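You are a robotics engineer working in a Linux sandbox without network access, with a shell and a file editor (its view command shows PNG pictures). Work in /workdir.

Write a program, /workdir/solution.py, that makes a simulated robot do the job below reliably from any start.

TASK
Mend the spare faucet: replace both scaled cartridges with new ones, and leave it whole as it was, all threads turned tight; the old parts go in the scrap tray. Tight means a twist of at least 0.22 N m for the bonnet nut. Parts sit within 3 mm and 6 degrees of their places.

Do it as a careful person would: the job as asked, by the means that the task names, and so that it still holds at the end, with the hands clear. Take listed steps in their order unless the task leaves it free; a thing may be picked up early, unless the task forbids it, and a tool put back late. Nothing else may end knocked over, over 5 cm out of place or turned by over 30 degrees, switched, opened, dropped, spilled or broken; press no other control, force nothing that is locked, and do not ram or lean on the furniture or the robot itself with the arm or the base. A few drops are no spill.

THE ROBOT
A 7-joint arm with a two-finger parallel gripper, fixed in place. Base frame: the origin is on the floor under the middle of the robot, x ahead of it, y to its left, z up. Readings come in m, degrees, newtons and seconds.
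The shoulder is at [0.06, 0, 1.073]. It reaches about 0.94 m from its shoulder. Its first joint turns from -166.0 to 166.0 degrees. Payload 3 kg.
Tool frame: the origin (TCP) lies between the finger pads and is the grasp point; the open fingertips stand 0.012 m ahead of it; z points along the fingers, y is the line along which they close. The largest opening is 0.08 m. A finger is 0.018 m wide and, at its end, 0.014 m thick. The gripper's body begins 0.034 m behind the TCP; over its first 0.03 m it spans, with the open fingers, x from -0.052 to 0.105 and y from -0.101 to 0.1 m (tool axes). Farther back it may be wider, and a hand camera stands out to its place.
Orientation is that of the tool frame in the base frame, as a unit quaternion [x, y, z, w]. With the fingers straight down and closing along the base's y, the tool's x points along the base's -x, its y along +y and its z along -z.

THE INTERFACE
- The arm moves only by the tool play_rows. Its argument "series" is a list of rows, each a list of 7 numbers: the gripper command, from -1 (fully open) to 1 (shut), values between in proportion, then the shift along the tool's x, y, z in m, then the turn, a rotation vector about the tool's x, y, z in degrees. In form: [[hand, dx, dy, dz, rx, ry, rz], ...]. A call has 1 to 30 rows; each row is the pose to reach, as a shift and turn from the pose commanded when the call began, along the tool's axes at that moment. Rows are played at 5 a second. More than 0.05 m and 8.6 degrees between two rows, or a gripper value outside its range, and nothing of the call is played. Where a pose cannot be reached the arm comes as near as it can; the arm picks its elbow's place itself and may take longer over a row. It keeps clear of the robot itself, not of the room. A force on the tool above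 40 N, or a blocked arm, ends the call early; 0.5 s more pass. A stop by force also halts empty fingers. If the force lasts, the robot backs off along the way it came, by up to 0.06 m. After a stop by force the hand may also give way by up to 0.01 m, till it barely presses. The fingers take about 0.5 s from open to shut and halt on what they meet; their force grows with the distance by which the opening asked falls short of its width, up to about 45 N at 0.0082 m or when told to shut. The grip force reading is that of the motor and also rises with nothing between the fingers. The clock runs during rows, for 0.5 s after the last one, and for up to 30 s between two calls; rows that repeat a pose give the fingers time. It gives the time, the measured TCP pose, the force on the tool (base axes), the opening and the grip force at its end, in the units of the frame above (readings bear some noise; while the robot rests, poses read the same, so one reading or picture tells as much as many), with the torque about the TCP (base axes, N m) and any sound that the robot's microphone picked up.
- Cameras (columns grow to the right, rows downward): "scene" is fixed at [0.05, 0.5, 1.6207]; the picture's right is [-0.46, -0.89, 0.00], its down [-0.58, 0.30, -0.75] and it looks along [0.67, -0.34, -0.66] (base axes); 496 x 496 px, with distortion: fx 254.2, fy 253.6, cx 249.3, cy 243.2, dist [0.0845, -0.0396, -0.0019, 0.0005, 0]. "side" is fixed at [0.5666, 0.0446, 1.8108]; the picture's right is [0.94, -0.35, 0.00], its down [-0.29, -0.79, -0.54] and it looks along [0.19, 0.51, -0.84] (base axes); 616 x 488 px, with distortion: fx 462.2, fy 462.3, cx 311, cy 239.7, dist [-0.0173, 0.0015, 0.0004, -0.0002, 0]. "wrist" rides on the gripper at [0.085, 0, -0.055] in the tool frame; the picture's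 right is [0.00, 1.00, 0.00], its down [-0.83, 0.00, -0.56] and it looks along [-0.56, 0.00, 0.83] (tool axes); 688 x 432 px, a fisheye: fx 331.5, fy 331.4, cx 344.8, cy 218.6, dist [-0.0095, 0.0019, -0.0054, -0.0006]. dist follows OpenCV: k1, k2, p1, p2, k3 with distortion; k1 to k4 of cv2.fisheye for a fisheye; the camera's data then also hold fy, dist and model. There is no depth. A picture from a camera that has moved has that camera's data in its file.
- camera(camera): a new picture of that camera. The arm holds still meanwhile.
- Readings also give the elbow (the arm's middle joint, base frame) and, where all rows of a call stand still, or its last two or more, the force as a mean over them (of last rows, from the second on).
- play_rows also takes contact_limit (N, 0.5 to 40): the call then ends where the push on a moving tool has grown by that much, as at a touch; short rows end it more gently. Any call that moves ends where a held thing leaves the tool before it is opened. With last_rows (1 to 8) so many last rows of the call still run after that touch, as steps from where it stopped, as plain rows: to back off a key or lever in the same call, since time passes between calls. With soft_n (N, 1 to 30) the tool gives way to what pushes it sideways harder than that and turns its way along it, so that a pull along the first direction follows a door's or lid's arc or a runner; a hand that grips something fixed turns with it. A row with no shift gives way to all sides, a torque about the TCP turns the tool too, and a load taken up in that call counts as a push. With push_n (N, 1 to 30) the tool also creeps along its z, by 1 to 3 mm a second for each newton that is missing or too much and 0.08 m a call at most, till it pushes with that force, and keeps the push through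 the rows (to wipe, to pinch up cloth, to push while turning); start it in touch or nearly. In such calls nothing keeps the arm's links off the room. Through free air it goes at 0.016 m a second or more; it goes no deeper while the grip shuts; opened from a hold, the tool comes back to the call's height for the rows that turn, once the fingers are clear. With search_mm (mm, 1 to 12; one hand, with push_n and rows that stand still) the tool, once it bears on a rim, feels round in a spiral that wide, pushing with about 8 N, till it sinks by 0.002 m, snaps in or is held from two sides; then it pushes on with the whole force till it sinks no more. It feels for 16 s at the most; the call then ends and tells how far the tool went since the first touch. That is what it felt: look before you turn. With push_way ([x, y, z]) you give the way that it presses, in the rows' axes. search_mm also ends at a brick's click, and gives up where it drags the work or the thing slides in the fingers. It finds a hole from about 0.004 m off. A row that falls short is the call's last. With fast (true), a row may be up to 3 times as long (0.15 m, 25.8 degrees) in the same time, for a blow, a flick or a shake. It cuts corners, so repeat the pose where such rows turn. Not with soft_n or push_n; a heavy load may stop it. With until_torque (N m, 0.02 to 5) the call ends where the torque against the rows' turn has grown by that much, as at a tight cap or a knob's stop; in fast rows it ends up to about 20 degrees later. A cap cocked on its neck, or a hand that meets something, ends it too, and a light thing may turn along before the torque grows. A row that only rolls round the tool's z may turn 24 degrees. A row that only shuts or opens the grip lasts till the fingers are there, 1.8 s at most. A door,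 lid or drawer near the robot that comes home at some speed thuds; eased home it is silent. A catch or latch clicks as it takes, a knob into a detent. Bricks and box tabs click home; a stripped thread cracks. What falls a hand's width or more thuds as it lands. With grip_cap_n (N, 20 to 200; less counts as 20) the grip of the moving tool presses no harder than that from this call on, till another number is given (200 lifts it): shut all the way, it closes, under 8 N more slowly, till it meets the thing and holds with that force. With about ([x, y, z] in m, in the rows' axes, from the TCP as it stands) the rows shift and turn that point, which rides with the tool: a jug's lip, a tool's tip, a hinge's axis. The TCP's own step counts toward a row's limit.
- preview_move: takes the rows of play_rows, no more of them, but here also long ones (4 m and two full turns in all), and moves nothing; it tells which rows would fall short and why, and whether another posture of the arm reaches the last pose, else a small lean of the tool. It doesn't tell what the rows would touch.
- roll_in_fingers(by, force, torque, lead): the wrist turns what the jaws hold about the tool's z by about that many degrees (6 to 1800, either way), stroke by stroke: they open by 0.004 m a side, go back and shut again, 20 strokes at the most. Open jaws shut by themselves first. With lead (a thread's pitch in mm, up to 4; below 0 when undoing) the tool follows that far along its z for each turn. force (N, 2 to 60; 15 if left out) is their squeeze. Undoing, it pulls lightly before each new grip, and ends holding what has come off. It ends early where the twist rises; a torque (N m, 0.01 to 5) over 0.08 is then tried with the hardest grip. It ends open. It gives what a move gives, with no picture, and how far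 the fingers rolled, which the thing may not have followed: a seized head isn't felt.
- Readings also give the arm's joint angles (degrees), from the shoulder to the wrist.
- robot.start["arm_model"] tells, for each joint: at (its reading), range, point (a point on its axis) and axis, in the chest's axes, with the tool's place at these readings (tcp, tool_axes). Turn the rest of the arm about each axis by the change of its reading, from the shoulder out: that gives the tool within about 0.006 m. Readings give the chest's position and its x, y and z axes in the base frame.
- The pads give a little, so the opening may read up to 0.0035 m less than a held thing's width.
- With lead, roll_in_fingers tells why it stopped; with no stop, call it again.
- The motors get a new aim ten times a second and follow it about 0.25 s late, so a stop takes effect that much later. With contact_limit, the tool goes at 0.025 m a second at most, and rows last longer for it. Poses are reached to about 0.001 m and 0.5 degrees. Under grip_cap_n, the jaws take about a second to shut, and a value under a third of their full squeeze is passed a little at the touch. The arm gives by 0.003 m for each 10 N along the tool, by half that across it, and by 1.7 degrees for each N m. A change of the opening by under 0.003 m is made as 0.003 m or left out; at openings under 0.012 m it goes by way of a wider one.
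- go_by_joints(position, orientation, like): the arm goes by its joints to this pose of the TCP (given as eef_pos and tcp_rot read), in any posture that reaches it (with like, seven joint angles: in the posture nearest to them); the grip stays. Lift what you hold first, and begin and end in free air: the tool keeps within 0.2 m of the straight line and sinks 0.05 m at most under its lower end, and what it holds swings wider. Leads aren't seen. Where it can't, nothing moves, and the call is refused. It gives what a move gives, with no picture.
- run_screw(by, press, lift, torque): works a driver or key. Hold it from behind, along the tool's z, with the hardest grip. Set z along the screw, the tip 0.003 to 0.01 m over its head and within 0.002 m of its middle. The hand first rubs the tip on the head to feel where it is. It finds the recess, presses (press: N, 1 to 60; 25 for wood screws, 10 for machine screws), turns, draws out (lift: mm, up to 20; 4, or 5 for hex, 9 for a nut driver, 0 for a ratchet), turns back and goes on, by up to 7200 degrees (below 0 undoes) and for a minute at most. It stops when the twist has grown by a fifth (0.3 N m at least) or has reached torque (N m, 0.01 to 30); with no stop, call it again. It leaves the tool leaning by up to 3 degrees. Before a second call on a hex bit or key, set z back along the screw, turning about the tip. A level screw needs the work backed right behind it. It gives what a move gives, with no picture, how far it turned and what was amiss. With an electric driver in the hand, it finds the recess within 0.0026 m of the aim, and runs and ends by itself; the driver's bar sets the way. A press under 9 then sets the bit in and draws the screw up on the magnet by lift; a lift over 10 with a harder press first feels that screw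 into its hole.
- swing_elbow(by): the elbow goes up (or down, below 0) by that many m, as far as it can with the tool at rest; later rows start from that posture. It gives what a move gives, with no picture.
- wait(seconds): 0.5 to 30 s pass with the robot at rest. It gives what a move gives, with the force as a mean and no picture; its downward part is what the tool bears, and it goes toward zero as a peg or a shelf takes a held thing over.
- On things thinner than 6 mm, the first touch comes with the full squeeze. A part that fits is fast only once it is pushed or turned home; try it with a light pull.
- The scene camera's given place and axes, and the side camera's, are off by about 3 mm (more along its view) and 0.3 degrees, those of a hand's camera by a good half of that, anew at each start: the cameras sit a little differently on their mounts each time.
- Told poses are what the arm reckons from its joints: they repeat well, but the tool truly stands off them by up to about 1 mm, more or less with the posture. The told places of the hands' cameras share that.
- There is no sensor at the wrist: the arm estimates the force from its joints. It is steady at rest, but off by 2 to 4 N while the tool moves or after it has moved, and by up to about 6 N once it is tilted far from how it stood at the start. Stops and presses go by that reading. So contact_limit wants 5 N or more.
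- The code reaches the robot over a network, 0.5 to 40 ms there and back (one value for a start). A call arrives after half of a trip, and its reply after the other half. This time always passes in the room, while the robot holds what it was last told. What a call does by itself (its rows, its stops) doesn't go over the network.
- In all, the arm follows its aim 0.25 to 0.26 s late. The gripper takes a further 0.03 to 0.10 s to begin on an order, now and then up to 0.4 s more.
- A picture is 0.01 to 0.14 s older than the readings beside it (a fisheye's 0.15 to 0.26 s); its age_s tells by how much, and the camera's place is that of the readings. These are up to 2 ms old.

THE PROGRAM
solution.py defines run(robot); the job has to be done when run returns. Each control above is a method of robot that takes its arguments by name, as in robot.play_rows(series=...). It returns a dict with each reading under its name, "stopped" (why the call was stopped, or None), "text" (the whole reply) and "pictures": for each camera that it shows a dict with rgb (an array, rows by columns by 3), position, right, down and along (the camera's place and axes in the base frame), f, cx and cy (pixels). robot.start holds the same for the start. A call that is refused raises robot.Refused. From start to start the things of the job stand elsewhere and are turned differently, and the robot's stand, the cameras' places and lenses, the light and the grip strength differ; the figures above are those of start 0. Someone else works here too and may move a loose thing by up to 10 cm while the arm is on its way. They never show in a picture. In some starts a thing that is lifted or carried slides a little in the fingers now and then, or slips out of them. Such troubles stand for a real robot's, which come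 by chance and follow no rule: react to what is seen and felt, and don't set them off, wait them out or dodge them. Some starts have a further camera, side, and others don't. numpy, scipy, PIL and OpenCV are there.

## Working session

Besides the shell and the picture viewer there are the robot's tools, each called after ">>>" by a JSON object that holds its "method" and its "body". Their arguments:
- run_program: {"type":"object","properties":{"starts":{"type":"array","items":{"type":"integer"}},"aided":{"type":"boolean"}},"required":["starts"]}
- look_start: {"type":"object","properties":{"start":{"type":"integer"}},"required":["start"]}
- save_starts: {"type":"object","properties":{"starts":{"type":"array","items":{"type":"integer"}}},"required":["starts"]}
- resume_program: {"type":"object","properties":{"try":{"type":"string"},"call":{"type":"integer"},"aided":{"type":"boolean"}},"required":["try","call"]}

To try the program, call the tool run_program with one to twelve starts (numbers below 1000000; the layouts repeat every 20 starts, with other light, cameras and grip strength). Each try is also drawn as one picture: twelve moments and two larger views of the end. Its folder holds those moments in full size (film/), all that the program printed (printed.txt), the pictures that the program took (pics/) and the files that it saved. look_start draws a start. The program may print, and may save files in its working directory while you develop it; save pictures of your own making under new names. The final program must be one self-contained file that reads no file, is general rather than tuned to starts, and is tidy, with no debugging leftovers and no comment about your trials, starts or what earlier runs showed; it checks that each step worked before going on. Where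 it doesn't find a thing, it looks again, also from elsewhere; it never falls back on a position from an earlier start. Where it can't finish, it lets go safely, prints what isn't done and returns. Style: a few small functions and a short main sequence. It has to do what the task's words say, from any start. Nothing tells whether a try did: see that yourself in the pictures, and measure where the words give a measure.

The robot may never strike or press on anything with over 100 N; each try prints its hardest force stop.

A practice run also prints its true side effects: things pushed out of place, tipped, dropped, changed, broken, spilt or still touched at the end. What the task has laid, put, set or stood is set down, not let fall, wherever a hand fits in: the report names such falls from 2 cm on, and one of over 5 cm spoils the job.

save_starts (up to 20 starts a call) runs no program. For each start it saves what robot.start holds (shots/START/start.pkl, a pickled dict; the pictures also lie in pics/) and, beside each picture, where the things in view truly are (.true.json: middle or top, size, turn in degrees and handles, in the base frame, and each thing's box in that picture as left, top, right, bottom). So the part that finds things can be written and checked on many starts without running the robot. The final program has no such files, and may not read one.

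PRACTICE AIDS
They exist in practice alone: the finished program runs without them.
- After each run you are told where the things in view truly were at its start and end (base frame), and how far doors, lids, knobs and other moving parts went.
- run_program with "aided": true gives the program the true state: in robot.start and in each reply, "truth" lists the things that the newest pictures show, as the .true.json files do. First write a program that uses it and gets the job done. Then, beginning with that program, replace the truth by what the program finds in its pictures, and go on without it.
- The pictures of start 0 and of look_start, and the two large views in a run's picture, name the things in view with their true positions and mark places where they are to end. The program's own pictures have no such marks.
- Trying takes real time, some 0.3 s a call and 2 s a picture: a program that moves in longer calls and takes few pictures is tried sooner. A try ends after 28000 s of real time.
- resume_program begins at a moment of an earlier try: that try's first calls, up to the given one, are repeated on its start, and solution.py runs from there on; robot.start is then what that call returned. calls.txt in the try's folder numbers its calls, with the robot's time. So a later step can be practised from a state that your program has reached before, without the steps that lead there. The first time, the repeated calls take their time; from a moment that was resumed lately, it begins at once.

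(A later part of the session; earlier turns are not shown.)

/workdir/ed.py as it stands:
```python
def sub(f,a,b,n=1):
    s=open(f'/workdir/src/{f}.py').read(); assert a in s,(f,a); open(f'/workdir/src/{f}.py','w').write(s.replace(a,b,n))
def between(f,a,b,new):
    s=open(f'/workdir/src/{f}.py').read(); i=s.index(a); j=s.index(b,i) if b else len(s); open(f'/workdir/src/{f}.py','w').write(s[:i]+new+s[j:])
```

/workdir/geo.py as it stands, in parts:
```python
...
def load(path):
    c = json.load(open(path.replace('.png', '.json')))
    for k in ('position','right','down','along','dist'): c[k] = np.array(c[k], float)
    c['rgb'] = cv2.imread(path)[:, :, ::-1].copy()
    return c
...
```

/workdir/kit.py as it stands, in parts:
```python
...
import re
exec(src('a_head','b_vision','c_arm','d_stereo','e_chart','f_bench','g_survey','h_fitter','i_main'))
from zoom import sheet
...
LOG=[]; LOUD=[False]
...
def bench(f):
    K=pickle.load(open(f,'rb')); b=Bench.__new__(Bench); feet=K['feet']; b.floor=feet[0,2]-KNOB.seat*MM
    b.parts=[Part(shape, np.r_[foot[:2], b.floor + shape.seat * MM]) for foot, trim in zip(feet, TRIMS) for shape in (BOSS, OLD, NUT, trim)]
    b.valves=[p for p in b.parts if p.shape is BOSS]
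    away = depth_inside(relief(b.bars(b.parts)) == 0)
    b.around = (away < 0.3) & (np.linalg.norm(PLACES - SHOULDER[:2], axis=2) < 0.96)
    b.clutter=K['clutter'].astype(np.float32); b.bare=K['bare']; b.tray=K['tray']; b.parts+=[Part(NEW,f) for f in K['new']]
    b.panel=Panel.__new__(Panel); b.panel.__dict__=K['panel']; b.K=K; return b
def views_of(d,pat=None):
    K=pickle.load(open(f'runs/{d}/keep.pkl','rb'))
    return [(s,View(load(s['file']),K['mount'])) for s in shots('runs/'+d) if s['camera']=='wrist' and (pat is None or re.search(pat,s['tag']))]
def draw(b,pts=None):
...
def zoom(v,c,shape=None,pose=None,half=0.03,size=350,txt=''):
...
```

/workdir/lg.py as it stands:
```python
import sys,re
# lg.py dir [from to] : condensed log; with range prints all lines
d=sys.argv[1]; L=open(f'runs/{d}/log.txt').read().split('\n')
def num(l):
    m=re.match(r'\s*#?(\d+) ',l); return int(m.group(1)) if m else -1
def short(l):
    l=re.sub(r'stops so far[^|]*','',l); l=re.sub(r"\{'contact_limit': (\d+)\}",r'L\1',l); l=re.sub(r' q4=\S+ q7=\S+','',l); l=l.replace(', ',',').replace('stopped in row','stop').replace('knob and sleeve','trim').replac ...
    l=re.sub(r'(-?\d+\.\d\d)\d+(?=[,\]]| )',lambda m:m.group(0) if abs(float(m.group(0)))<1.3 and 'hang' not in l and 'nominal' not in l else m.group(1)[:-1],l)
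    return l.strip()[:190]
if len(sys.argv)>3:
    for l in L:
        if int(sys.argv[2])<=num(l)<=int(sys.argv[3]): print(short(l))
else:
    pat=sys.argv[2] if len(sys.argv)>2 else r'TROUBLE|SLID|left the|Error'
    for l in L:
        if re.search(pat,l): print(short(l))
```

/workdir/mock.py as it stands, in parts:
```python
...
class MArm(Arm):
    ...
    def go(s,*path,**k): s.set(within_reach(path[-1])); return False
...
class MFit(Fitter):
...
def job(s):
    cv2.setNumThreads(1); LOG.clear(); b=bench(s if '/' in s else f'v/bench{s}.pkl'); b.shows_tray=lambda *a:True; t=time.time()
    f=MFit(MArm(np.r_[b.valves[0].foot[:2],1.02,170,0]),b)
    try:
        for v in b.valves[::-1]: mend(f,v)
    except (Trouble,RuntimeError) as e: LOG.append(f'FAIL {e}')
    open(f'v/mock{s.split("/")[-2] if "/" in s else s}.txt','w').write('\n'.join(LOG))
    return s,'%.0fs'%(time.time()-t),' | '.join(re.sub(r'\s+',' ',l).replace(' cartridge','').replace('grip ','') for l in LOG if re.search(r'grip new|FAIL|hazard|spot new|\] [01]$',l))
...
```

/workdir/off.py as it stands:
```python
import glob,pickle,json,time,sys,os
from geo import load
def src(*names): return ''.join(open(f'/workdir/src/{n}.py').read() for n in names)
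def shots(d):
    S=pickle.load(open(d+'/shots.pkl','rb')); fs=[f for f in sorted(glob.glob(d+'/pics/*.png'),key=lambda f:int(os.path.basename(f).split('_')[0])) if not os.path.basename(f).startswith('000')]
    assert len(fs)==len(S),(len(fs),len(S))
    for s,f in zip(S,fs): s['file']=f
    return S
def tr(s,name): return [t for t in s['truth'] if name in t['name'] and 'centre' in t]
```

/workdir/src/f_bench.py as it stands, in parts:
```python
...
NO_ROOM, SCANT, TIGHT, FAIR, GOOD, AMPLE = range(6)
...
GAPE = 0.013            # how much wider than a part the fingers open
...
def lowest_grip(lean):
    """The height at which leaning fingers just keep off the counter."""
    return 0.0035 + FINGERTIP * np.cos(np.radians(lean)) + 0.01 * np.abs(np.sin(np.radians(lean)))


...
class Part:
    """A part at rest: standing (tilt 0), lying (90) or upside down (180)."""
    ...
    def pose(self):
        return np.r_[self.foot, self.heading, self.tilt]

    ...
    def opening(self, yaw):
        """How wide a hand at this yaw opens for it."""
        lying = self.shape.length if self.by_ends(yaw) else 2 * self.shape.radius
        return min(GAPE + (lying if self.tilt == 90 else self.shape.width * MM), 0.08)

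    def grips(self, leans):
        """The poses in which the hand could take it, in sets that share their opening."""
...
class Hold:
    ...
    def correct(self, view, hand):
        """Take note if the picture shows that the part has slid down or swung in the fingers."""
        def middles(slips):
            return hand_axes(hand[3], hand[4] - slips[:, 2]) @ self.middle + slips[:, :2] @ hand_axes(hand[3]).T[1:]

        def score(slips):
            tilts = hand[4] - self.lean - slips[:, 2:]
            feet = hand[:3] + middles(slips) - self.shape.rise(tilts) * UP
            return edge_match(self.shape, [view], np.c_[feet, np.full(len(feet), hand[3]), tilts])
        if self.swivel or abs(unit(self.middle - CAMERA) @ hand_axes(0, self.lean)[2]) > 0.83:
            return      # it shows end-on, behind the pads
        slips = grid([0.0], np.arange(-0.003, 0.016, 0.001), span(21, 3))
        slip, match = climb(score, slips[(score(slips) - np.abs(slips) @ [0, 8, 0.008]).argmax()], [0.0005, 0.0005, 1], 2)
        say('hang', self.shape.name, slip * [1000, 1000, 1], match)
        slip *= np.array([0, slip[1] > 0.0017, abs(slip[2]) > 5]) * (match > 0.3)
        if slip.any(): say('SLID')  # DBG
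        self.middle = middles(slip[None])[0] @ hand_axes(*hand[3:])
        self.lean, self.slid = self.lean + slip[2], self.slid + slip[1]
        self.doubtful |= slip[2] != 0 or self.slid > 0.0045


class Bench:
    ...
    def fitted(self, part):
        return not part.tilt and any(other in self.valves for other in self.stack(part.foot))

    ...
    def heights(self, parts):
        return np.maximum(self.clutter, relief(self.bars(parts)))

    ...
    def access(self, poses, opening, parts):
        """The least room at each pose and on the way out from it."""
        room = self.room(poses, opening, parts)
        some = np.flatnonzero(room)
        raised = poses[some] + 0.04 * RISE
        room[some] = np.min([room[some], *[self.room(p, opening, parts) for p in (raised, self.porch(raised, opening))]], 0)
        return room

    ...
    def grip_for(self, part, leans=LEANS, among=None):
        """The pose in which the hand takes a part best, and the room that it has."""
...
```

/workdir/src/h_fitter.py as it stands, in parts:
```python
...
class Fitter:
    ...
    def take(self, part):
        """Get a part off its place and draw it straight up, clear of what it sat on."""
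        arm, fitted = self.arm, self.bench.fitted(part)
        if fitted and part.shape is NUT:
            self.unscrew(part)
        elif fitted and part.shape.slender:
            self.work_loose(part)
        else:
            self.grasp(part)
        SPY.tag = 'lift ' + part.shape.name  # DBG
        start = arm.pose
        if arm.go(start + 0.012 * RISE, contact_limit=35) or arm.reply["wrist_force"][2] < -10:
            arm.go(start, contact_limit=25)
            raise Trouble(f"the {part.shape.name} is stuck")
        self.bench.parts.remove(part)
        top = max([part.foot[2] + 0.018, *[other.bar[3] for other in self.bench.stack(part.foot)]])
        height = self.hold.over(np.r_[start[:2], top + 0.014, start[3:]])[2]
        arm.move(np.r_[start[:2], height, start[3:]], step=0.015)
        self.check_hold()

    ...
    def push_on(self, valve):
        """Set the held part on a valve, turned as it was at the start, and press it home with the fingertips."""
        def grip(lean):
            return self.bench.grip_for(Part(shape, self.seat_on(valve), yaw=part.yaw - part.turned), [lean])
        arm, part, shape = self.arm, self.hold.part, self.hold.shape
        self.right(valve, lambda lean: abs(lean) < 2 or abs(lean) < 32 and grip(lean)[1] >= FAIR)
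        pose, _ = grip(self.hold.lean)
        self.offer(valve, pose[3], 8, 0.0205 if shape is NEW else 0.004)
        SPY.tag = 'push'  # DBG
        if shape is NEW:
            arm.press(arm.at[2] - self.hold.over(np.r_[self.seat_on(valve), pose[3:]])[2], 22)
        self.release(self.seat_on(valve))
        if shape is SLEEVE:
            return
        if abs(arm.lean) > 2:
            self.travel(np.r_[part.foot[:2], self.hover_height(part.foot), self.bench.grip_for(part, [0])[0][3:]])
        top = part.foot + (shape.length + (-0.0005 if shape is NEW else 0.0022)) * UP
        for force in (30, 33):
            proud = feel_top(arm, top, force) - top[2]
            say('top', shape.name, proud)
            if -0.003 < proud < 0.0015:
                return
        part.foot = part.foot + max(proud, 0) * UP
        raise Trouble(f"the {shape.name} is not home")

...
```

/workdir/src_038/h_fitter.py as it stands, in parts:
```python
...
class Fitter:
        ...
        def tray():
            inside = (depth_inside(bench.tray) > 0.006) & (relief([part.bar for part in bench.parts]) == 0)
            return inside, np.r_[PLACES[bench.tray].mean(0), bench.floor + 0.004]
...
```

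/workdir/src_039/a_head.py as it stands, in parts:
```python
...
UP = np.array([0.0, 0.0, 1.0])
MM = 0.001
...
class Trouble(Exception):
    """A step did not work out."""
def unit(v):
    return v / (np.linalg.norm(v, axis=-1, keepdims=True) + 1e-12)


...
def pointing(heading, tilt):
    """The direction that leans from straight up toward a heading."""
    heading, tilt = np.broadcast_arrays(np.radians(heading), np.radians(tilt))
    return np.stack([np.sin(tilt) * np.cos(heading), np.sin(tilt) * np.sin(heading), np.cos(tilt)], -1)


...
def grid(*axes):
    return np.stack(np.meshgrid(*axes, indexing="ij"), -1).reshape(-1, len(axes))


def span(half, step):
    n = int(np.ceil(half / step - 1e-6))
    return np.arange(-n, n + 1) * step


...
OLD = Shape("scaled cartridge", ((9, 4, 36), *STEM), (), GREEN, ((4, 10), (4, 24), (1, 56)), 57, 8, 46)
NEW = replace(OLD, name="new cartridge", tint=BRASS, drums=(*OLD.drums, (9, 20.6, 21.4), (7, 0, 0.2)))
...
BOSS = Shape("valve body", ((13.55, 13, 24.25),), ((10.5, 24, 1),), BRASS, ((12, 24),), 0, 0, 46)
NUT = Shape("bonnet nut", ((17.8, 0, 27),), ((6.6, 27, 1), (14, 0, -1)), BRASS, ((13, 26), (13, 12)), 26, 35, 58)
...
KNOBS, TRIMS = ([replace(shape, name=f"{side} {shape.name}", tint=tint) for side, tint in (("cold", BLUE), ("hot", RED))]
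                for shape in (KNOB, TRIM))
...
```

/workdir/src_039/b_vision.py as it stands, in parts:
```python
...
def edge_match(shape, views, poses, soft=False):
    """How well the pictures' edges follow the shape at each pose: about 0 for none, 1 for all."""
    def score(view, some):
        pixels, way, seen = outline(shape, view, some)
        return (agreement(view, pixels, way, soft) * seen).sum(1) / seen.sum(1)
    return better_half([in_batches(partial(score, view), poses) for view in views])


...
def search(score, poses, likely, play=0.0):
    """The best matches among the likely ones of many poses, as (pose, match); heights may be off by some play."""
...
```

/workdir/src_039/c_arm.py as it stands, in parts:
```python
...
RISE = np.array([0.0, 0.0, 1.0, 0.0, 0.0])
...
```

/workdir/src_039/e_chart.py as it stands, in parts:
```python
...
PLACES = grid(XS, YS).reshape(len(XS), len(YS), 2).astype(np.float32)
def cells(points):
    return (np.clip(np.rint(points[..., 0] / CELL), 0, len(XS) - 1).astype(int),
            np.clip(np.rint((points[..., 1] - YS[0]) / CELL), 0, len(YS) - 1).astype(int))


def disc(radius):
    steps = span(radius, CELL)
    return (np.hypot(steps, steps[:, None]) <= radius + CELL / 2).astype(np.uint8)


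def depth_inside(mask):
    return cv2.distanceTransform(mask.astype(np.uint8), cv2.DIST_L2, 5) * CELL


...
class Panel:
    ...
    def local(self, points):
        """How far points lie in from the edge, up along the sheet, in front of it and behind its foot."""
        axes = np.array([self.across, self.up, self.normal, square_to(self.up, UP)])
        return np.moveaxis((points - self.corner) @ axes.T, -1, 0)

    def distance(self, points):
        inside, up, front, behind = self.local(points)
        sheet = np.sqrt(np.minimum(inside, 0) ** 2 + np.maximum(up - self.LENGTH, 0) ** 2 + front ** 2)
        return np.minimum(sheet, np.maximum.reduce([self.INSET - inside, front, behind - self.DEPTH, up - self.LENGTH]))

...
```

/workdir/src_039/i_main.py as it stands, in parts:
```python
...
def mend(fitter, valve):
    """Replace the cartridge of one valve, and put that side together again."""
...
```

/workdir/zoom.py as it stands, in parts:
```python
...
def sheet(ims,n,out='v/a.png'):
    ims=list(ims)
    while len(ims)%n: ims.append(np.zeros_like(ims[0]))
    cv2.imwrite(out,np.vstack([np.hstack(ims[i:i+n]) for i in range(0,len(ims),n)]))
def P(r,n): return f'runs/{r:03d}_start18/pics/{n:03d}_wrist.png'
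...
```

```bash
cd /workdir; cat t40.py; python3 - <<'E'
from kit import *
ims=[]
for s,v in views_of('039_start438'):
    if 290<s['call']<356:
        ims.append(zoom(v,np.array([0.612,0.29,0.872]),half=0.09,size=330,txt=f"{s['call']} {s['tag'][:22]}"))
sheet(ims,5)
E
python3 lg.py 039_start438 296 347 | grep -v "^#" | cut -c1-150 | awk 'NR%1==0' | sed 's/ Mz.*//' | head -60
```

```text
from kit import *
ims=[]
for a in sys.argv[1:]:
    d,c=a.split(':')
    for s,v in views_of(d):
        if s['call']==int(c): ims.append(cv2.putText(np.ascontiguousarray(v.rgb[:,:,::-1]),a,(3,14),0,.5,(0,255,255),1))
sheet(ims,2)
296 [601.2] grasp scaled n=1  p=[0.6154,0.3171,0.9153] yaw=-173.1 lean=0.3 F=[0.9,1.2,1.5]
297 [606.7] grasp scaled n=22  p=[0.5025,0.2688,1.0058] yaw=70.4 lean=0.1 F=[-0.8,1.9,0.5]
298 [608.6] grasp scaled n=7  p=[0.5031,0.268,1.0023] yaw=70.5 lean=0.1 F=[0.1,1.2,0.0]
300 [609.8] grasp scaled n=2 L12 p=[0.5004,0.2674,0.9943] yaw=70.0 lean=0.1 F=[0.2,2.2,2.3]
301 [610.7] grasp scaled n=2 L12 p=[0.502,0.2673,0.9941] yaw=70.0 lean=0.1 F=[0.1,3.2,1.8]
302 [613.1] grasp scaled n=5 L8 p=[0.5015,0.2672,0.9632] yaw=70.5 lean=-0.2 F=[-0.2,1.2,1.4]
303 [614.0] grasp scaled n=1  p=[0.5017,0.2671,0.9634] yaw=70.5 lean=-0.2 F=[0.8,0.7,2.0]
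304 [614.9] loosen n=2  p=[0.5015,0.2673,0.9633] yaw=70.6 lean=0.1 F=[0.3,0.8,1.6]
305 [618.7] loosen n=16 L10 p=[0.502,0.267,0.9721] yaw=70.2 lean=0.3 F=[2.3,2.1,-3.1]
306 [619.6] loosen n=2  p=[0.5019,0.267,0.9721] yaw=70.3 lean=0.2 F=[2.1,2.1,-3.3]
307 [623.3] loosen n=16 L10 p=[0.5017,0.2671,0.9833] yaw=70.3 lean=-0.2 F=[-0.4,0.6,0.1]
308 [624.5] lift scaled n=2 L35 p=[0.5018,0.2673,0.9944] yaw=70.4 lean=-0.1 F=[1.8,1.5,2.6]
309 [625.4] lift scaled n=2  p=[0.5018,0.2675,1.002] yaw=70.4 lean=-0.1 F=[0.7,1.0,0.9]
311 [633.4] tray n=13  p=[0.4416,0.1071,1.0063] yaw=70.4 lean=-0.1 F=[2.4,1.5,1.8]
313 [639.9] set scaled n=5  p=[0.4427,0.1075,0.9542] yaw=70.5 lean=-0.1 F=[1.6,1.4,1.4]
315 [641.2] set scaled n=2 L12 p=[0.4428,0.1071,0.942] yaw=69.9 lean=-0.3 F=[1.4,3.3,1.3]
316 [643.3] set scaled n=6 L5 p=[0.4426,0.1071,0.9211] yaw=70.5 lean=-0.4 F=[-2.2,0.5,4.2]
317 [644.3] set scaled n=1  p=[0.4426,0.1071,0.921] yaw=70.4 lean=-0.4 F=[-1.8,0.8,3.1]
318 [645.6] set scaled n=4  p=[0.4417,0.1077,0.9605] yaw=70.5 lean=-0.4 F=[0.8,0.1,0.2]
319 [647.3] grasp new n=1  p=[0.4417,0.1077,0.9604] yaw=70.4 lean=-0.4 F=[0.8,0.0,0.1]
320 [652.5] grasp new n=22  p=[0.4378,0.5273,0.9563] yaw=69.4 lean=0.2 F=[0.1,1.8,1.3]
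321 [653.8] grasp new n=4  p=[0.4393,0.5267,0.956] yaw=69.2 lean=0.2 F=[2.1,0.8,2.6]
323 [655.1] grasp new n=2 L12 p=[0.439,0.5262,0.9481] yaw=69.4 lean=0.2 F=[0.3,2.6,3.2]
324 [656.0] grasp new n=2 L12 p=[0.4382,0.5269,0.9479] yaw=69.3 lean=-0.5 F=[0.7,0.7,2.7]
325 [658.4] grasp new n=5 L8 p=[0.439,0.527,0.9175] yaw=69.2 lean=0.2 F=[0.7,2.5,1.7]
326 [659.3] grasp new n=1  p=[0.439,0.527,0.9176] yaw=69.2 lean=0.2 F=[0.8,2.5,1.9]
327 [660.5] lift new n=2 L35 p=[0.4386,0.5266,0.9286] yaw=69.2 lean=0.2 F=[-0.2,1.8,0.6]
328 [661.6] lift new n=3  p=[0.4391,0.5272,0.95] yaw=69.2 lean=0.2 F=[0.4,1.4,1.6]
330 [667.5] offer new n=22  p=[0.4851,0.3397,1.0552] yaw=69.2 lean=0.1 F=[0.9,2.3,-0.6]
331 [670.8] offer new n=14  p=[0.5021,0.2672,1.0158] yaw=69.2 lean=0.2 F=[0.5,0.3,-0.2]
333 [672.2] offer new n=2 L12 p=[0.5016,0.2681,1.004] yaw=69.4 lean=0.2 F=[1.5,1.3,0.3]
334 [673.1] offer new n=2 L12 p=[0.5026,0.2671,1.0037] yaw=69.3 lean=0.2 F=[1.7,1.4,0.2]
335 [675.6] offer new n=6 L8 p=[0.5027,0.2675,0.976] yaw=69.4 lean=0.4 F=[1.7,1.7,-1.3]
336 [677.1] offer new n=5 L8 p=[0.503,0.2673,0.9757] yaw=69.3 lean=0.1 F=[0.9,0.1,1.6]
337 [682.7] push n=25 L22 p=[0.5028,0.2675,0.9635] yaw=69.1 lean=-0.2 F=[-2.5,0.8,19.7]
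338 [684.0] push n=1  p=[0.5027,0.2675,0.9634] yaw=69.2 lean=-0.2 F=[0.8,2.3,1.2]
339 [685.3] push n=4  p=[0.5023,0.2666,0.9943] yaw=69.1 lean=-0.1 F=[0.6,1.4,1.6]
340 [686.2] push n=2  p=[0.5028,0.2684,1.0023] yaw=69.2 lean=-0.2 F=[1.7,2.9,1.0]
341 [687.1] push n=1  p=[0.5028,0.2684,1.0024] yaw=69.2 lean=-0.2 F=[1.8,2.8,1.1]
342 [688.1] push n=2 L12 p=[0.5017,0.2669,0.9977] yaw=69.2 lean=-0.1 F=[0.5,0.8,1.6]
343 [689.0] push n=2 L12 p=[0.5025,0.267,0.9979] yaw=69.2 lean=-0.1 F=[-0.4,1.7,2.2]
344 [690.4] push n=3 L6 p=[0.5026,0.267,0.9862] yaw=69.2 lean=0.2 F=[1.3,1.6,2.5]
345 [693.9] push n=25 L30 p=[0.5032,0.2672,0.9863] yaw=69.3 lean=-0.2 F=[-2.2,-1.4,4.8]
346 [694.8] push n=2  p=[0.5016,0.2667,1.0023] yaw=69.3 lean=0.3 F=[-0.1,0.4,1.6]
347 [697.0] grasp bonnet nut n=1  p=[0.5017,0.2667,1.0023] yaw=69.3 lean=0.3 F=[0.1,0.5,1.6]
```

View /workdir/v/a.png

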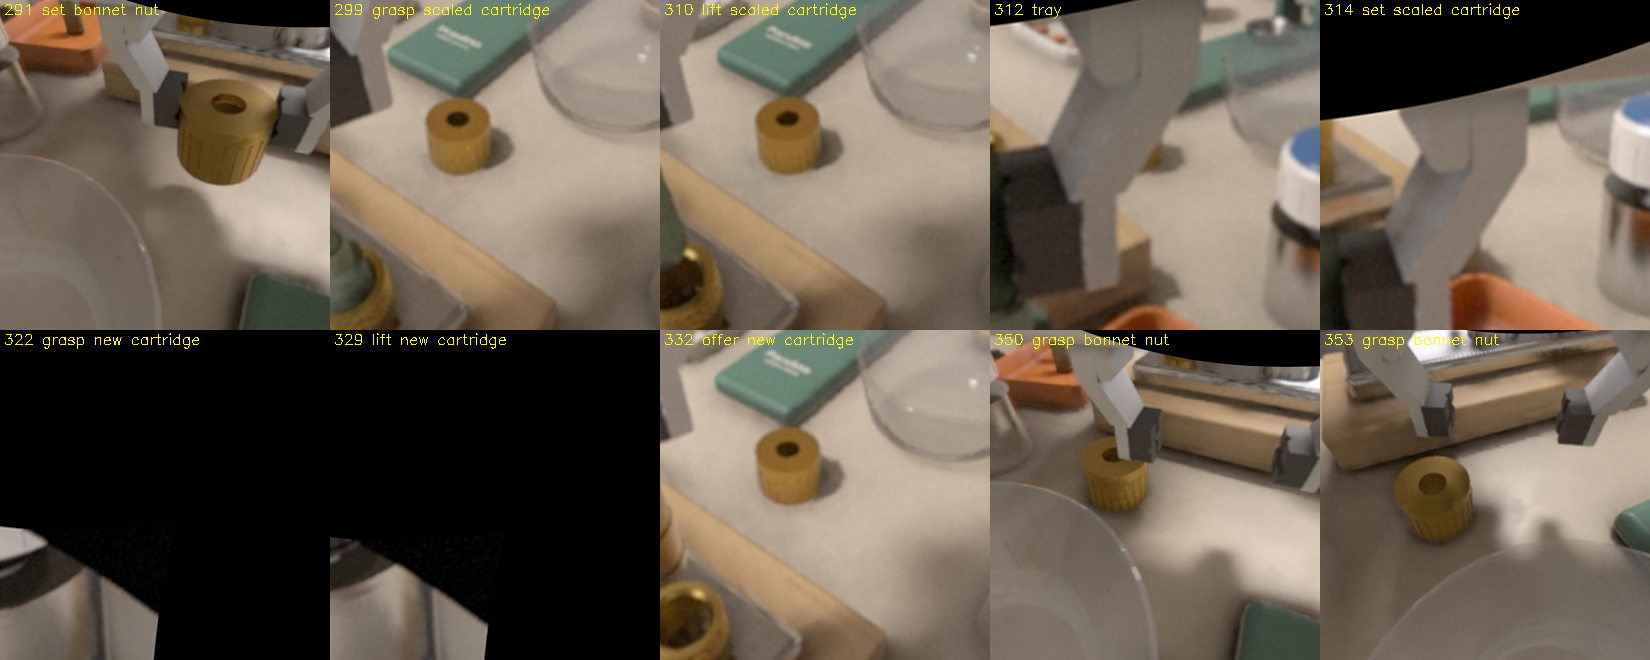

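```bash
cd /workdir; grep -E "^39[23] " runs/039_start430/log.txt | cut -c150-700; python3 lg.py 039_start449 'hot trim|hot knob' | cut -c1-150 | sed 's/ Mz.*gf=[0-9.]*//' | head -50; python3 lg.py 039_start449 'push n' | sed 's/ Mz.*gf=[0-9.]*//' | sed -n 10,20p | cut -c1-150
```

```text
stopped in row 18: TOUCH
e on the tool passed its limit at 40 N (the readings are from after the stop); the commanded pose is now the measured one
#31 [37] grip hot trim [0.5427,0.4434,0.9536,42.5,0.0] 5 part [0.5427,0.4434,0.9061,0.0,0.0]
32 [67.9] grasp hot trim n=1  p=[0.5521,0.2939,1.0124] yaw=138.2 lean=0.1 F=[1.3,0.7,-0.4]
33 [71.4] grasp hot trim n=14  p=[0.5431,0.4437,1.0114] yaw=42.6 lean=0.3 F=[-1.1,1.8,0.3]
#34 [71] see hot trim [0.5426,0.4435,0.9061,0.0,0.0] moved [-0.125,0.0625] match 0.6656
35 [72.9] grasp hot trim n=2 L12 p=[0.543,0.4432,1.003] yaw=42.6 lean=-0.3 F=[-0.2,1.8,0.8]
36 [73.8] grasp hot trim n=2 L12 p=[0.5422,0.4438,1.0041] yaw=42.7 lean=-0.4 F=[0.2,2.7,-0.1]
37 [77.0] grasp hot trim n=6 L8 p=[0.5423,0.4436,0.9536] yaw=42.7 lean=0.1 F=[-0.8,2.2,0.8]
38 [78.5] grasp hot trim n=1  p=[0.5423,0.4436,0.9536] yaw=42.2 lean=0.1 F=[-0.5,1.3,0.5]
39 [79.7] lift hot trim n=2 L35 p=[0.542,0.4433,0.9654] yaw=42.2 lean=0.3 F=[-0.2,1.2,-3.2] heard: pop
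40 [81.4] lift hot trim n=6  p=[0.5426,0.4437,1.036] yaw=42.2 lean=0.3 F=[-2.2,1.9,-2.1]
#41 [81] hang hot trim [0.1,0.5,1.5] 0.3872
#41 [81] spot hot trim [0.42,0.4375,0.8601,-32.8,0.1069] room 4 t0
42 [92.7] set hot trim n=22  p=[0.4204,0.4373,0.9668] yaw=-32.3 lean=0.1 F=[-1.2,3.1,-0.2]
43 [94.5] set hot trim n=6  p=[0.42,0.4376,0.9402] yaw=-33.2 lean=0.1 F=[0.4,3.0,-0.6]
#44 [94] hang hot trim [0.0,0.1,1.25] 0.4037
45 [95.8] set hot trim n=2 L12 p=[0.4192,0.4372,0.9285] yaw=-32.6 lean=0.2 F=[-2.2,2.1,0.1]
46 [96.8] set hot trim n=2 L12 p=[0.4201,0.4382,0.9283] yaw=-32.6 lean=0.3 F=[-0.1,1.3,1.3]
47 [99.0] set hot trim n=6 L5 p=[0.42,0.4373,0.9078] yaw=-33.2 lean=0.1 F=[-0.9,1.4,1.5] stop 4: TOUCH
48 [100.0] set hot trim n=1  p=[0.4199,0.4373,0.9077] yaw=-33.2 lean=0.1 F=[-1.5,0.8,1.2]
49 [101.5] set hot trim n=5  p=[0.4199,0.4374,0.9645] yaw=-33.2 lean=0.1 F=[-0.6,0.7,-1.7]
#212 [425] grip hot trim [0.42,0.4375,0.9076,-33.2,0.0] 4 part [0.42,0.4375,0.8601,-33.2,0.0]
213 [427.3] grasp hot trim n=1  p=[0.5436,0.4443,1.0022] yaw=81.5 lean=-0.2 F=[-0.5,1.2,-0.2]
214 [432.4] grasp hot trim n=22  p=[0.42,0.4376,0.9652] yaw=-33.4 lean=-0.1 F=[-0.7,2.9,-0.5]
215 [433.3] grasp hot trim n=2  p=[0.4201,0.4377,0.9654] yaw=-33.4 lean=-0.1 F=[-0.7,3.0,-0.4]
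#216 [433] see hot trim [0.4202,0.4369,0.8601,-33.2,0.0] moved [0.1875,-0.625] match 0.7681
217 [434.9] grasp hot trim n=2 L12 p=[0.4206,0.436,0.957] yaw=-32.9 lean=0.4 F=[-1.5,0.7,1.2]
218 [435.9] grasp hot trim n=2 L12 p=[0.4198,0.437,0.9569] yaw=-33.4 lean=-0.1 F=[-1.2,1.1,-0.6]
219 [439.0] grasp hot trim n=6 L8 p=[0.42,0.4368,0.9077] yaw=-33.4 lean=-0.1 F=[-0.4,1.4,1.0]
220 [440.0] grasp hot trim n=1  p=[0.4199,0.4368,0.9077] yaw=-33.4 lean=-0.1 F=[-0.1,2.1,0.8]
221 [441.2] lift hot trim n=2 L35 p=[0.4199,0.4365,0.9205] yaw=-33.4 lean=-0.1 F=[-1.3,1.6,-3.4]
222 [442.3] lift hot trim n=3  p=[0.4206,0.4373,0.9394] yaw=-33.4 lean=-0.1 F=[-0.1,1.5,-1.5]
#223 [442] hang hot trim [0.25,1.3,0.6] 0.4353
224 [447.9] offer hot trim n=22  p=[0.5433,0.444,1.0492] yaw=42.3 lean=-0.1 F=[-1.7,2.4,-2.3]
#225 [448] hang hot trim [0.4,0.9,0.5] 0.4494
226 [449.4] offer hot trim n=2 L12 p=[0.5425,0.4435,1.0379] yaw=42.8 lean=-0.0 F=[-0.6,1.1,-1.4]
227 [450.3] offer hot trim n=2 L12 p=[0.5437,0.4448,1.0366] yaw=42.8 lean=-0.1 F=[-1.5,1.0,-0.1]
228 [455.2] offer hot trim n=7 L8 p=[0.5446,0.4442,0.9539] yaw=42.3 lean=-0.1 F=[-0.5,3.4,1.5] stop 7: TOUCH
#235 [466] top hot trim 0.0002
155 [314.5] push n=2  p=[0.544,0.4431,1.0026] yaw=94.0 lean=0.2 F=[-1.9,0.5,-0.6]
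229 [455.9] push n=1  p=[0.5446,0.4442,0.9539] yaw=42.3 lean=-0.1 F=[-0.3,3.4,0.9]
230 [457.4] push n=5  p=[0.5442,0.4445,1.0107] yaw=42.3 lean=-0.1 F=[-0.5,1.0,-1.2]
231 [458.6] push n=1  p=[0.5442,0.4446,1.0107] yaw=42.3 lean=-0.1 F=[-0.6,1.1,-1.2]
232 [459.5] push n=2 L12 p=[0.5439,0.4439,1.0087] yaw=42.3 lean=-0.1 F=[-0.6,0.8,0.2]
233 [460.9] push n=3 L6 p=[0.5439,0.4443,0.9986] yaw=42.3 lean=-0.0 F=[-0.9,2.2,0.2] stop 2: TOUCH
234 [465.3] push n=25 L30 p=[0.5437,0.4438,0.9973] yaw=42.3 lean=-0.1 F=[-2.6,1.5,3.7] heard: snap | stop 19: TOUCH
235 [466.2] push n=2  p=[0.5435,0.444,1.0135] yaw=42.3 lean=-0.3 F=[-0.3,1.9,-2.1]
345 [693.9] push n=25 L22 p=[0.5515,0.2935,0.9623] yaw=1.9 lean=0.3 F=[-4.0,0.9,16.3]
346 [695.2] push n=1  p=[0.5515,0.2935,0.9623] yaw=1.9 lean=0.3 F=[-1.3,1.9,1.3]
347 [696.6] push n=4  p=[0.5504,0.2926,0.9947] yaw=1.9 lean=0.4 F=[-0.5,1.1,-1.0]
```

```bash
cd /workdir; for r in runs/039_start4*; do grep -B1 -A6 SLID $r/log.txt | grep -E "hang|gap" | sed "s/^/$(basename $r | cut -c10-) /" | cut -c1-110; done; python3 - <<'E'
import glob,re,json,collections,numpy as np
G=collections.defaultdict(list)
for f in sorted(glob.glob('runs/039*/log.txt')):
    tag=''
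    for l in open(f):
        m=re.match(r'\d+ \[\S+\] (.*?) n=',l)
        if m: tag=m[1]
        m=re.search(r' gap (\[.*?\])',l)
        if m: G[re.sub('hot |cold ','',tag)].append(round(json.loads(m[1])[2],1))
        m=re.search(r' felt (\[.*?\])',l)
        if m: G['felt'].append(round(json.loads(m[1])[2],1))
        m=re.search(r' tray (\S+)$',l)
        if m: G['tray'].append(round(float(m[1]),2))
        m=re.search(r' see (.*?) \[.* match (\S+)',l)
        if m: G['see '+re.sub('hot |cold ','',m[1])].append(round(float(m[2]),2))
for k,g in G.items(): print(k,len(g),sorted(g) if len(g)<40 else (sorted(g)[:12],np.median(g)))
E
```

```text
421    #250 [490] hang cold knob and sleeve [0.1875, 1.9375, -0.25] 0.5136
421    #252 [493] gap [-0.0629, 0.3636, -1.8375]
423    #79 [172] hang hot knob and sleeve [-0.0625, 1.8125, -0.375] 0.4131
423    #82 [176] gap [0.6452, 0.1275, -1.7125]
425    #41 [78] hang hot knob and sleeve [0.3125, 2.0625, -1.0] 0.4194
425    #44 [92] hang hot knob and sleeve [0.0, 0.375, -1.25] 0.3176
425    #326 [636] hang scaled cartridge [0.625, 5.3125, -0.875] 0.4993
425    #329 [651] hang scaled cartridge [0.0, -0.375, -0.5] 0.4527
426    #234 [467] hang cold knob and sleeve [0.375, 1.8125, -0.125] 0.4814
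426    #237 [480] hang cold knob and sleeve [0.0625, 0.0625, 0.125] 0.49
427    #117 [232] hang scaled cartridge [0.625, 1.9375, -0.75] 0.5841
427    #120 [249] hang scaled cartridge [0.5, -0.0625, -0.875] 0.6657
428    #266 [503] hang cold knob and sleeve [-0.125, 1.875, -0.125] 0.5341
428    #268 [507] gap [-0.7972, 0.2127, -1.775]
449    #118 [234] hang scaled cartridge [0.0, 2.625, -0.875] 0.6144
449    #121 [250] hang scaled cartridge [0.3125, -0.125, -0.875] 0.64
449    #318 [635] hang scaled cartridge [0.0, 2.0625, -0.25] 0.6348
449    #320 [642] hang scaled cartridge [0.125, -0.25, 0.25] 0.6158
see knob and sleeve 50 ([0.48, 0.53, 0.57, 0.58, 0.59, 0.59, 0.59, 0.59, 0.6, 0.61, 0.63, 0.64], np.float64(0.69))
set knob and sleeve 24 [-2.3, -1.8, -1.8, -1.8, -1.7, -0.5, -0.4, -0.2, -0.2, -0.1, -0.1, -0.1, -0.1, -0.1, 0.0, 0.0, 0.0, 0.1, 0.1, 0.1, 0.1, 0.1, 0.2, 0.2]
see bonnet nut 75 ([0.15, 0.19, 0.5, 0.5, 0.52, 0.52, 0.52, 0.53, 0.53, 0.53, 0.54, 0.54], np.float64(0.63))
set bonnet nut 24 [-0.4, -0.4, -0.2, -0.1, -0.1, -0.1, 0.0, 0.0, 0.0, 0.0, 0.2, 0.2, 0.3, 0.3, 0.3, 0.3, 0.4, 0.5, 0.5, 0.5, 0.6, 0.7, 0.7, 1.2]
see valve body 74 ([0.25, 0.25, 0.25, 0.27, 0.3, 0.31, 0.32, 0.33, 0.34, 0.35, 0.35, 0.36], np.float64(0.5))
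tray 24 [0.89, 1.0, 1.0, 1.0, 1.0, 1.0, 1.0, 1.0, 1.0, 1.0, 1.0, 1.0, 1.0, 1.0, 1.0, 1.0, 1.0, 1.0, 1.0, 1.0, 1.0, 1.0, 1.0, 1.0]
set scaled cartridge 25 [-1.0, -0.9, -0.5, -0.3, -0.3, -0.3, -0.3, -0.3, -0.2, -0.2, -0.2, -0.1, -0.1, -0.1, -0.1, -0.1, -0.1, 0.0, 0.1, 0.1, 0.1, 0.1, 0.1, 0.2, 0.3]
see new cartridge 27 [0.32, 0.43, 0.46, 0.48, 0.49, 0.49, 0.5, 0.52, 0.53, 0.54, 0.55, 0.56, 0.56, 0.56, 0.57, 0.57, 0.57, 0.58, 0.58, 0.59, 0.59, 0.6, 0.6, 0.6, 0.61, 0.62, 0.62]
offer new cartridge 25 [5.1, 6.8, 7.8, 9.2, 10.3, 11.0, 11.9, 12.1, 12.3, 12.4, 12.5, 12.8, 13.1, 13.1, 14.7, 14.9, 15.1, 16.8, 17.4, 17.5, 17.6, 17.7, 17.7, 18.0, 18.1]
offer bonnet nut 24 [5.4, 5.4, 5.4, 5.5, 5.5, 5.5, 5.5, 5.5, 5.6, 5.6, 5.6, 5.6, 5.7, 5.7, 5.8, 5.8, 5.8, 5.8, 5.8, 5.9, 5.9, 6.1, 6.5, 9.7]
offer knob and sleeve 24 [-0.3, -0.2, -0.2, -0.2, -0.1, -0.1, -0.1, -0.1, 0.0, 0.0, 0.0, 0.0, 0.0, 0.0, 0.0, 0.1, 0.1, 0.1, 0.1, 0.1, 0.2, 0.2, 0.3, 0.8]
see scaled cartridge 1 [0.54]
set new cartridge 3 [-0.3, -0.1, -0.1]
felt 1 [5.5]
```

```bash
cd /workdir; cat > e19.py <<'E'
from ed import *
sub('f_bench','slip[1] > 0.0017','slip[1] > 0.0022')
sub('h_fitter','for force in (30, 33):','for force in (25, 29):')
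between('h_fitter','        start = arm.pose\n        if arm.go(start + 0.012','        self.bench.parts.remove(part)','''        start = arm.pose
        if all(arm.go(arm.pose + pull * RISE, contact_limit=35) or arm.reply["wrist_force"][2] < -10 for pull in (0.012, 0.005)):
            arm.go(arm.pose - 0.017 * RISE, contact_limit=30)
            raise Trouble(f"the {part.shape.name} is stuck")
''')
E
PYTHONPATH=. python3 e19.py
cat > states.py <<'E'
# record the bench at each carry of each part, from the dry run
import mock
from mock import *
import copy
def job(s):
    cv2.setNumThreads(1); LOG.clear(); b=bench(f'v/bench{s}.pkl'); b.shows_tray=lambda *a:True; out=[]
    class F(MFit):
        def release(s,foot,tilt=0):
            p=s.hold.part; out.append(dict(name=p.shape.name,start=p.foot.copy(),end=foot.copy(),valve=b.valves.index(s.valve),others=[(q.shape.name,q.foot.copy(),q.yaw) for q in b.parts],hand=s.arm.pose.copy()))
            MFit.release(s,foot,tilt)
    f=F(MArm(np.r_[b.valves[0].foot[:2],1.02,170,0]),b)
    for v in b.valves[::-1]: f.valve=v; mend(f,v)
    return out
with Pool(2) as P: R=P.map(job,range(20),1)
pickle.dump(R,open('v/states.pkl','wb'))
E
nohup python3 states.py > v/states.out 2>&1 &
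python3 - <<'E'
from kit import *
ims=[]
for i in (1,2,3,5,7,10):
    b=bench(f'v/bench{i}.pkl'); ims.append(cv2.putText(draw(b),str(i),(5,20),0,.7,(255,255,255),2)[:,::1])
ims=[cv2.resize(im,None,fx=.8,fy=.8,interpolation=cv2.INTER_AREA) for im in ims]
sheet(ims,3)
E
```

```text
(no output)
```

View /workdir/v/a.png

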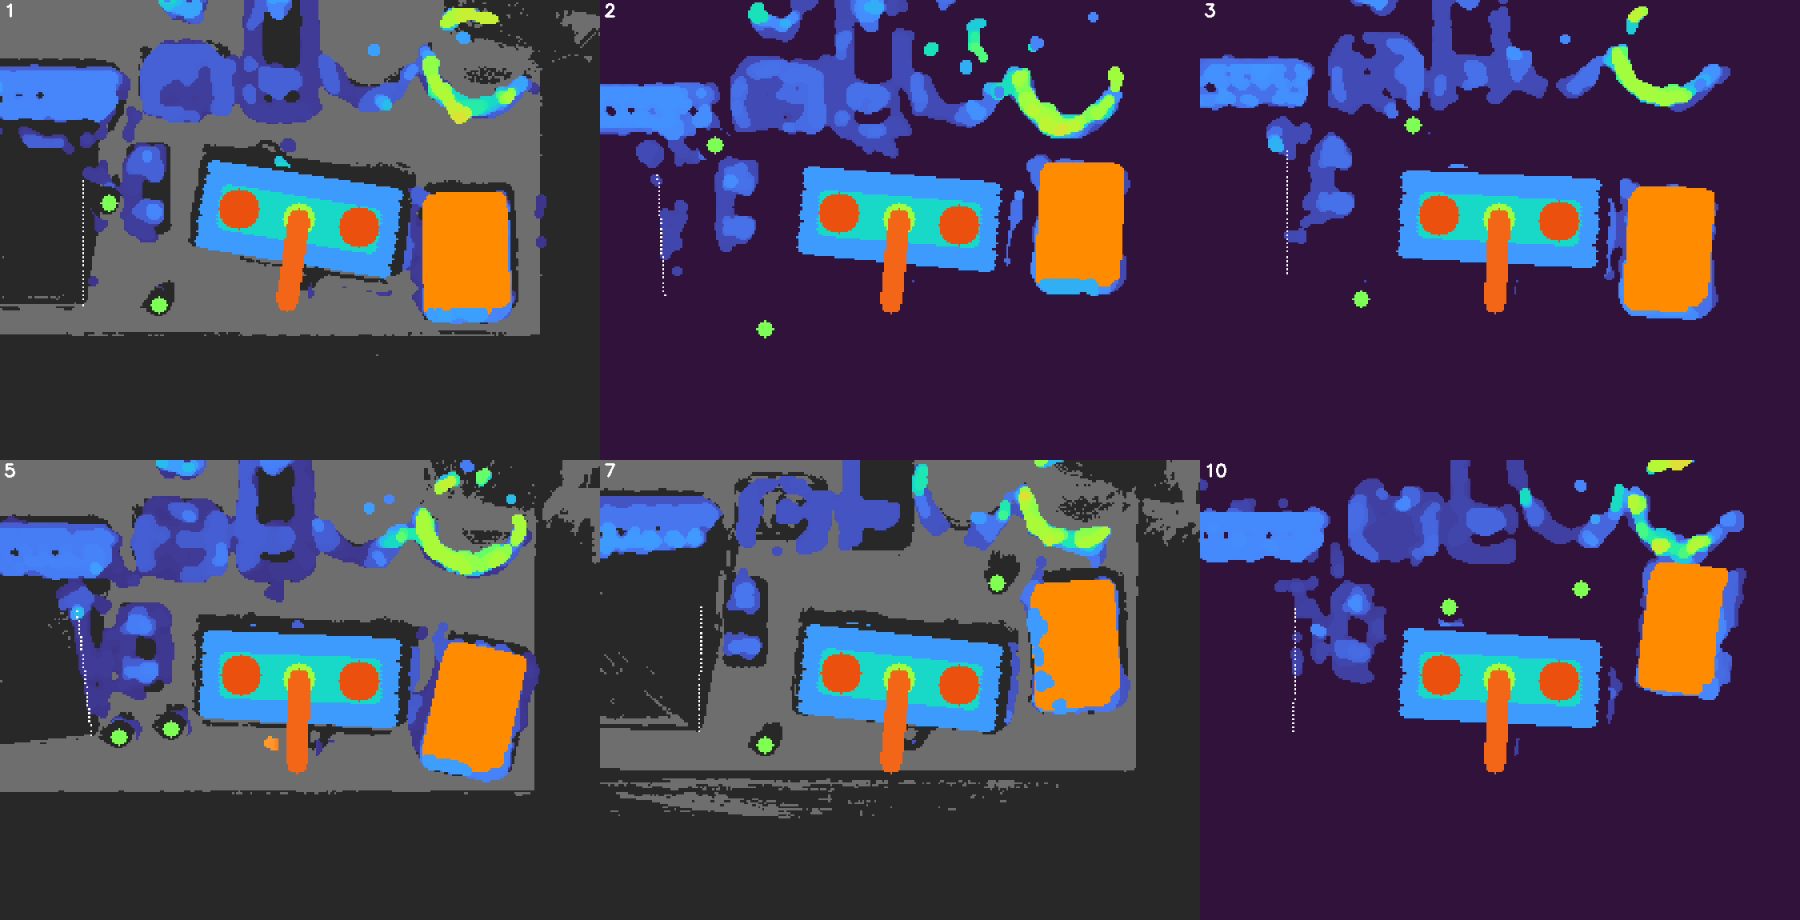

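```bash
cd /workdir; cat > drops.py <<'E'
from kit import *
SH={s.name:s for s in (BOSS,OLD,NEW,NUT,*TRIMS)}
def state(i,rec):
    b=bench(f'v/bench{i}.pkl'); b.clutter=np.where(b.clutter<b.floor+0.002,b.floor,b.clutter).astype(np.float32); b.shows_tray=lambda *a:True
    b.parts=[Part(SH[n],f.copy(),yaw=y) for n,f,y in rec['others']]; b.valves=[p for p in b.parts if p.shape is BOSS]; return b
def sample(i,k,key):
    """a random rest pose of a part that fell on one of its carries"""
    R=pickle.load(open('v/states.pkl','rb')); rng=np.random.default_rng([i,k])
    recs=[r for r in R[i] if key in r['name']]; rec=recs[k%len(recs)]; b=state(i,rec); shape=SH[rec['name']]
    h=b.heights(b.parts)-b.floor; solid=(h>0.008)&~b.tray; wall=b.tray&(depth_inside(b.tray)<0.006)
    room=depth_inside(~solid&~wall); counter=cv2.morphologyEx((b.bare|b.tray|(h>0.004)).astype(np.uint8),cv2.MORPH_CLOSE,disc(0.03))>0
    counter&=PLACES[...,0]>PLACES[b.tray][:,0].min()-0.03
    while True:
        u=rng.random(); tilt=(0 if u<.3 else 180 if u<.45 else 90) if not shape.slender else 90; heading=rng.random()*360
        p=rec['start']+(rec['end']-rec['start'])*rng.random(); p[:2]+=rng.normal(0,0.055,2); p[2]=b.floor
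        ax=pointing(heading,tilt); half=max(shape.length/2-shape.radius*.6,0)*(tilt==90)
        pts=p+np.outer(np.linspace(-half,half,5),ax)
        if room[cells(pts)].min()>shape.radius and counter[cells(p)] and b.panel.distance(pts+0.02*UP).min()>0.02 and b.panel.local(p)[0]<0.03: break
    if b.tray[cells(p)]: p[2]+=0.004
    return b,Part(shape,p,heading,tilt),b.valves[rec['valve']],rec
E
sleep 560; cat v/states.out; ls -la v/states.pkl
```

```text
ls: cannot access 'v/states.pkl': No such file or directory
```

```bash
cd /workdir; sleep 200; ls -la v/states.pkl; cat > t47.py <<'E'
from drops import *
from multiprocessing import Pool
key=sys.argv[1]; N=int(sys.argv[2])
def rich(part):
    shape=part.shape
    if part.tilt!=90: return [(g,part.opening(0)) for g in part.grips(range(-30,70,10))]
    out=[]
    for turn in (0,20,45,70,90):
        if shape.slender and turn in (45,): continue
        alongs=(np.array([57,20,8])-shape.length*500)*MM if shape.slender and turn<30 else [0]
        al,x,y,up,yaw,lean=grid(alongs,[0,.005,-.005] if len(alongs)==1 else [0],[0,.004,-.004],[0,.007],np.unique(part.heading+np.r_[turn+span(540,180),-turn+span(540,180)]),range(-30,70,10)).T
        P=part.foot+al[:,None]*pointing(part.heading,90)+x[:,None]*pointing(yaw,90)+y[:,None]*pointing(yaw+90,90)+np.maximum(shape.radius+up,lowest_grip(lean))[:,None]*UP
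        t=np.radians(turn); out.append((np.c_[P,yaw,lean],min(.08,GAPE+2*shape.radius*np.cos(t)+shape.length*np.sin(t))))
    return out
def job(a):
    cv2.setNumThreads(1); b,p,valve,rec=sample(*a,key); t=time.time()
    r0=b.grip_for(p)[1]
    def best(parts): return [int(b.access(g,o,parts).max()) for g,o in rich(p)]
    r1=r2=[r0]
    if r0<TIGHT:
        r1=r2=best(b.parts)
        if max(r1)<TIGHT: r2=best([q for q in b.parts if b.fitted(q)])
    c=np.mean([v.foot for v in b.valves],0); al=unit(b.valves[1].foot-b.valves[0].foot)
    return a,p.tilt,r0,r1,r2,np.round([(p.foot-c)@al*1000,(p.foot-c)@np.cross(al,UP)*1000]),round(time.time()-t)
with Pool(2) as P: R=P.map(job,[(i,k) for i in range(20) for k in range(N)],1)
for r in R:
    if max(r[3])<TIGHT: print(*r)
for t in (0,90,180):
    S=[r for r in R if r[1]==t]
    if S: print(t,len(S),*[np.round([np.mean([np.max(r[j])>=lv for r in S]) for j in (2,3,4)],2) for lv in (SCANT,TIGHT)])
E
timeout 350 python3 t47.py nut 8 2>&1 | tail -60
```

```text
-rw-r--r-- 1 agent agent 210209 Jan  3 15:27 v/states.pkl
(0, 5) 90 0 [0, 0, 0, 0, 0] [0, 0, 0, 3, 0] [ 70. -85.] 3
(0, 6) 0 0 [0] [0] [-57. -83.] 1
(1, 2) 0 1 [1] [4] [-191.   88.] 1
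(2, 1) 180 1 [1] [2] [ 72. -88.] 2
(2, 2) 90 0 [0, 0, 0, 0, 0] [0, 1, 2, 4, 4] [-133.  -81.] 3
(2, 3) 90 0 [0, 0, 1, 1, 1] [1, 1, 2, 1, 1] [-200.  -16.] 4
(2, 4) 90 0 [0, 0, 0, 0, 0] [0, 0, 0, 0, 0] [ 46. -80.] 3
(2, 6) 180 1 [1] [2] [-152.  -77.] 2
(3, 4) 180 0 [0] [2] [144. -26.] 2
(4, 3) 90 1 [1, 1, 1, 0, 0] [1, 1, 1, 1, 1] [-216.  -11.] 3
(4, 5) 90 0 [0, 1, 0, 0, 0] [2, 3, 1, 3, 0] [174.  14.] 3
(6, 0) 0 0 [0] [0] [-95. -73.] 1
(6, 2) 180 1 [0] [0] [147.  31.] 1
(6, 4) 0 0 [0] [0] [-36. -86.] 1
(6, 5) 180 0 [0] [0] [ 45. -86.] 2
(6, 6) 90 0 [0, 0, 0, 1, 0] [0, 0, 0, 1, 0] [148. -12.] 2
(6, 7) 90 0 [0, 0, 0, 0, 0] [0, 0, 0, 0, 0] [-35. -75.] 2
(7, 3) 90 0 [1, 1, 1, 1, 0] [1, 1, 1, 1, 1] [-131.  156.] 3
(8, 4) 180 0 [0] [0] [ 77. -82.] 2
(9, 0) 90 0 [0, 0, 0, 0, 0] [2, 4, 4, 0, 0] [186. -27.] 3
(9, 4) 90 0 [0, 0, 0, 0, 0] [0, 0, 1, 0, 0] [143.  17.] 3
(9, 5) 90 0 [0, 1, 1, 1, 1] [0, 1, 1, 4, 2] [203. -27.] 3
(9, 6) 90 0 [0, 0, 0, 0, 0] [0, 0, 0, 0, 0] [ 45. -74.] 3
(11, 4) 0 0 [0] [1] [ 77. -82.] 1
(12, 5) 90 0 [0, 0, 0, 0, 0] [0, 0, 0, 0, 0] [ 71. -77.] 2
(13, 2) 90 0 [0, 0, 0, 0, 0] [3, 3, 3, 0, 0] [ 62. -99.] 3
(13, 3) 90 0 [0, 0, 0, 0, 0] [0, 0, 0, 0, 0] [ 53. -86.] 2
(13, 4) 90 0 [0, 0, 0, 0, 0] [0, 0, 0, 0, 0] [ 91. -77.] 3
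(13, 6) 90 0 [0, 0, 0, 0, 0] [0, 0, 0, 2, 1] [ 61. -88.] 3
(14, 7) 90 0 [0, 0, 1, 0, 0] [0, 0, 1, 0, 0] [101. -76.] 3
(15, 0) 90 0 [0, 0, 0, 0, 0] [0, 0, 0, 0, 0] [ 40. -95.] 3
(15, 1) 180 0 [0] [0] [ 52. -90.] 2
(15, 2) 180 0 [0] [0] [ -13. -132.] 2
(15, 7) 90 0 [0, 0, 0, 0, 0] [0, 0, 0, 0, 0] [ 54. -76.] 2
(16, 2) 90 0 [0, 0, 0, 0, 0] [0, 0, 0, 0, 0] [  33. -100.] 3
(17, 2) 0 1 [1] [4] [-146.   98.] 1
(18, 0) 180 1 [0] [4] [161. -32.] 2
(18, 3) 180 0 [0] [0] [ -62. -102.] 2
(18, 7) 90 1 [1, 1, 1, 1, 1] [1, 1, 1, 1, 1] [-146.  -82.] 3
(19, 2) 90 0 [0, 0, 0, 1, 0] [4, 5, 5, 4, 4] [-20.  96.] 3
(19, 4) 90 0 [0, 0, 0, 0, 0] [0, 0, 0, 2, 1] [148.   9.] 2
0 48 [0.92 0.92 0.94] [0.88 0.88 0.92]
90 84 [0.4  0.81 0.89] [0.23 0.7  0.82]
180 28 [0.79 0.71 0.79] [0.64 0.64 0.79]
```

```bash
cd /workdir; cat > t48.py <<'E'
from kit import *
ims=[]
for d,p,c0,c1 in (('037_start302',[0.3847,0.6915,0.8645,0,180],0,170),('037_start307',[0.6038,0.5358,0.8656,0,180],0,170),('037_start303',[0.5335,0.5825,0.8577,267,90],0,170)):
    V=[(s,v) for s,v in views_of(d,'recover')][:12]; p=np.array(p)
    sc=[edge_match(NUT,[v],p[None])[0] for s,v in V]; print(np.round(sc,2))
    for k in np.argsort(sc)[::-1][[0,2,4]]:
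        ims.append(zoom(V[k][1],p[:3]+0.014*UP,half=0.04,size=280,txt=f'{d[-3:]} {k}')); ims.append(zoom(V[k][1],p[:3]+0.014*UP,NUT,p,half=0.04,size=280))
sheet(ims,6)
E
python3 t48.py
```

```text
[0.53 0.52 0.46 0.43 0.38 0.47 0.29 0.34 0.63 0.59 0.68 0.61]
[0.32 0.31 0.34 0.4  0.44 0.45 0.45 0.53 0.37 0.18 0.31 0.32]
[ 0.01  0.31  0.05  0.21  0.09  0.17  0.2   0.85  0.18 -0.01 -0.09 -0.09]
```

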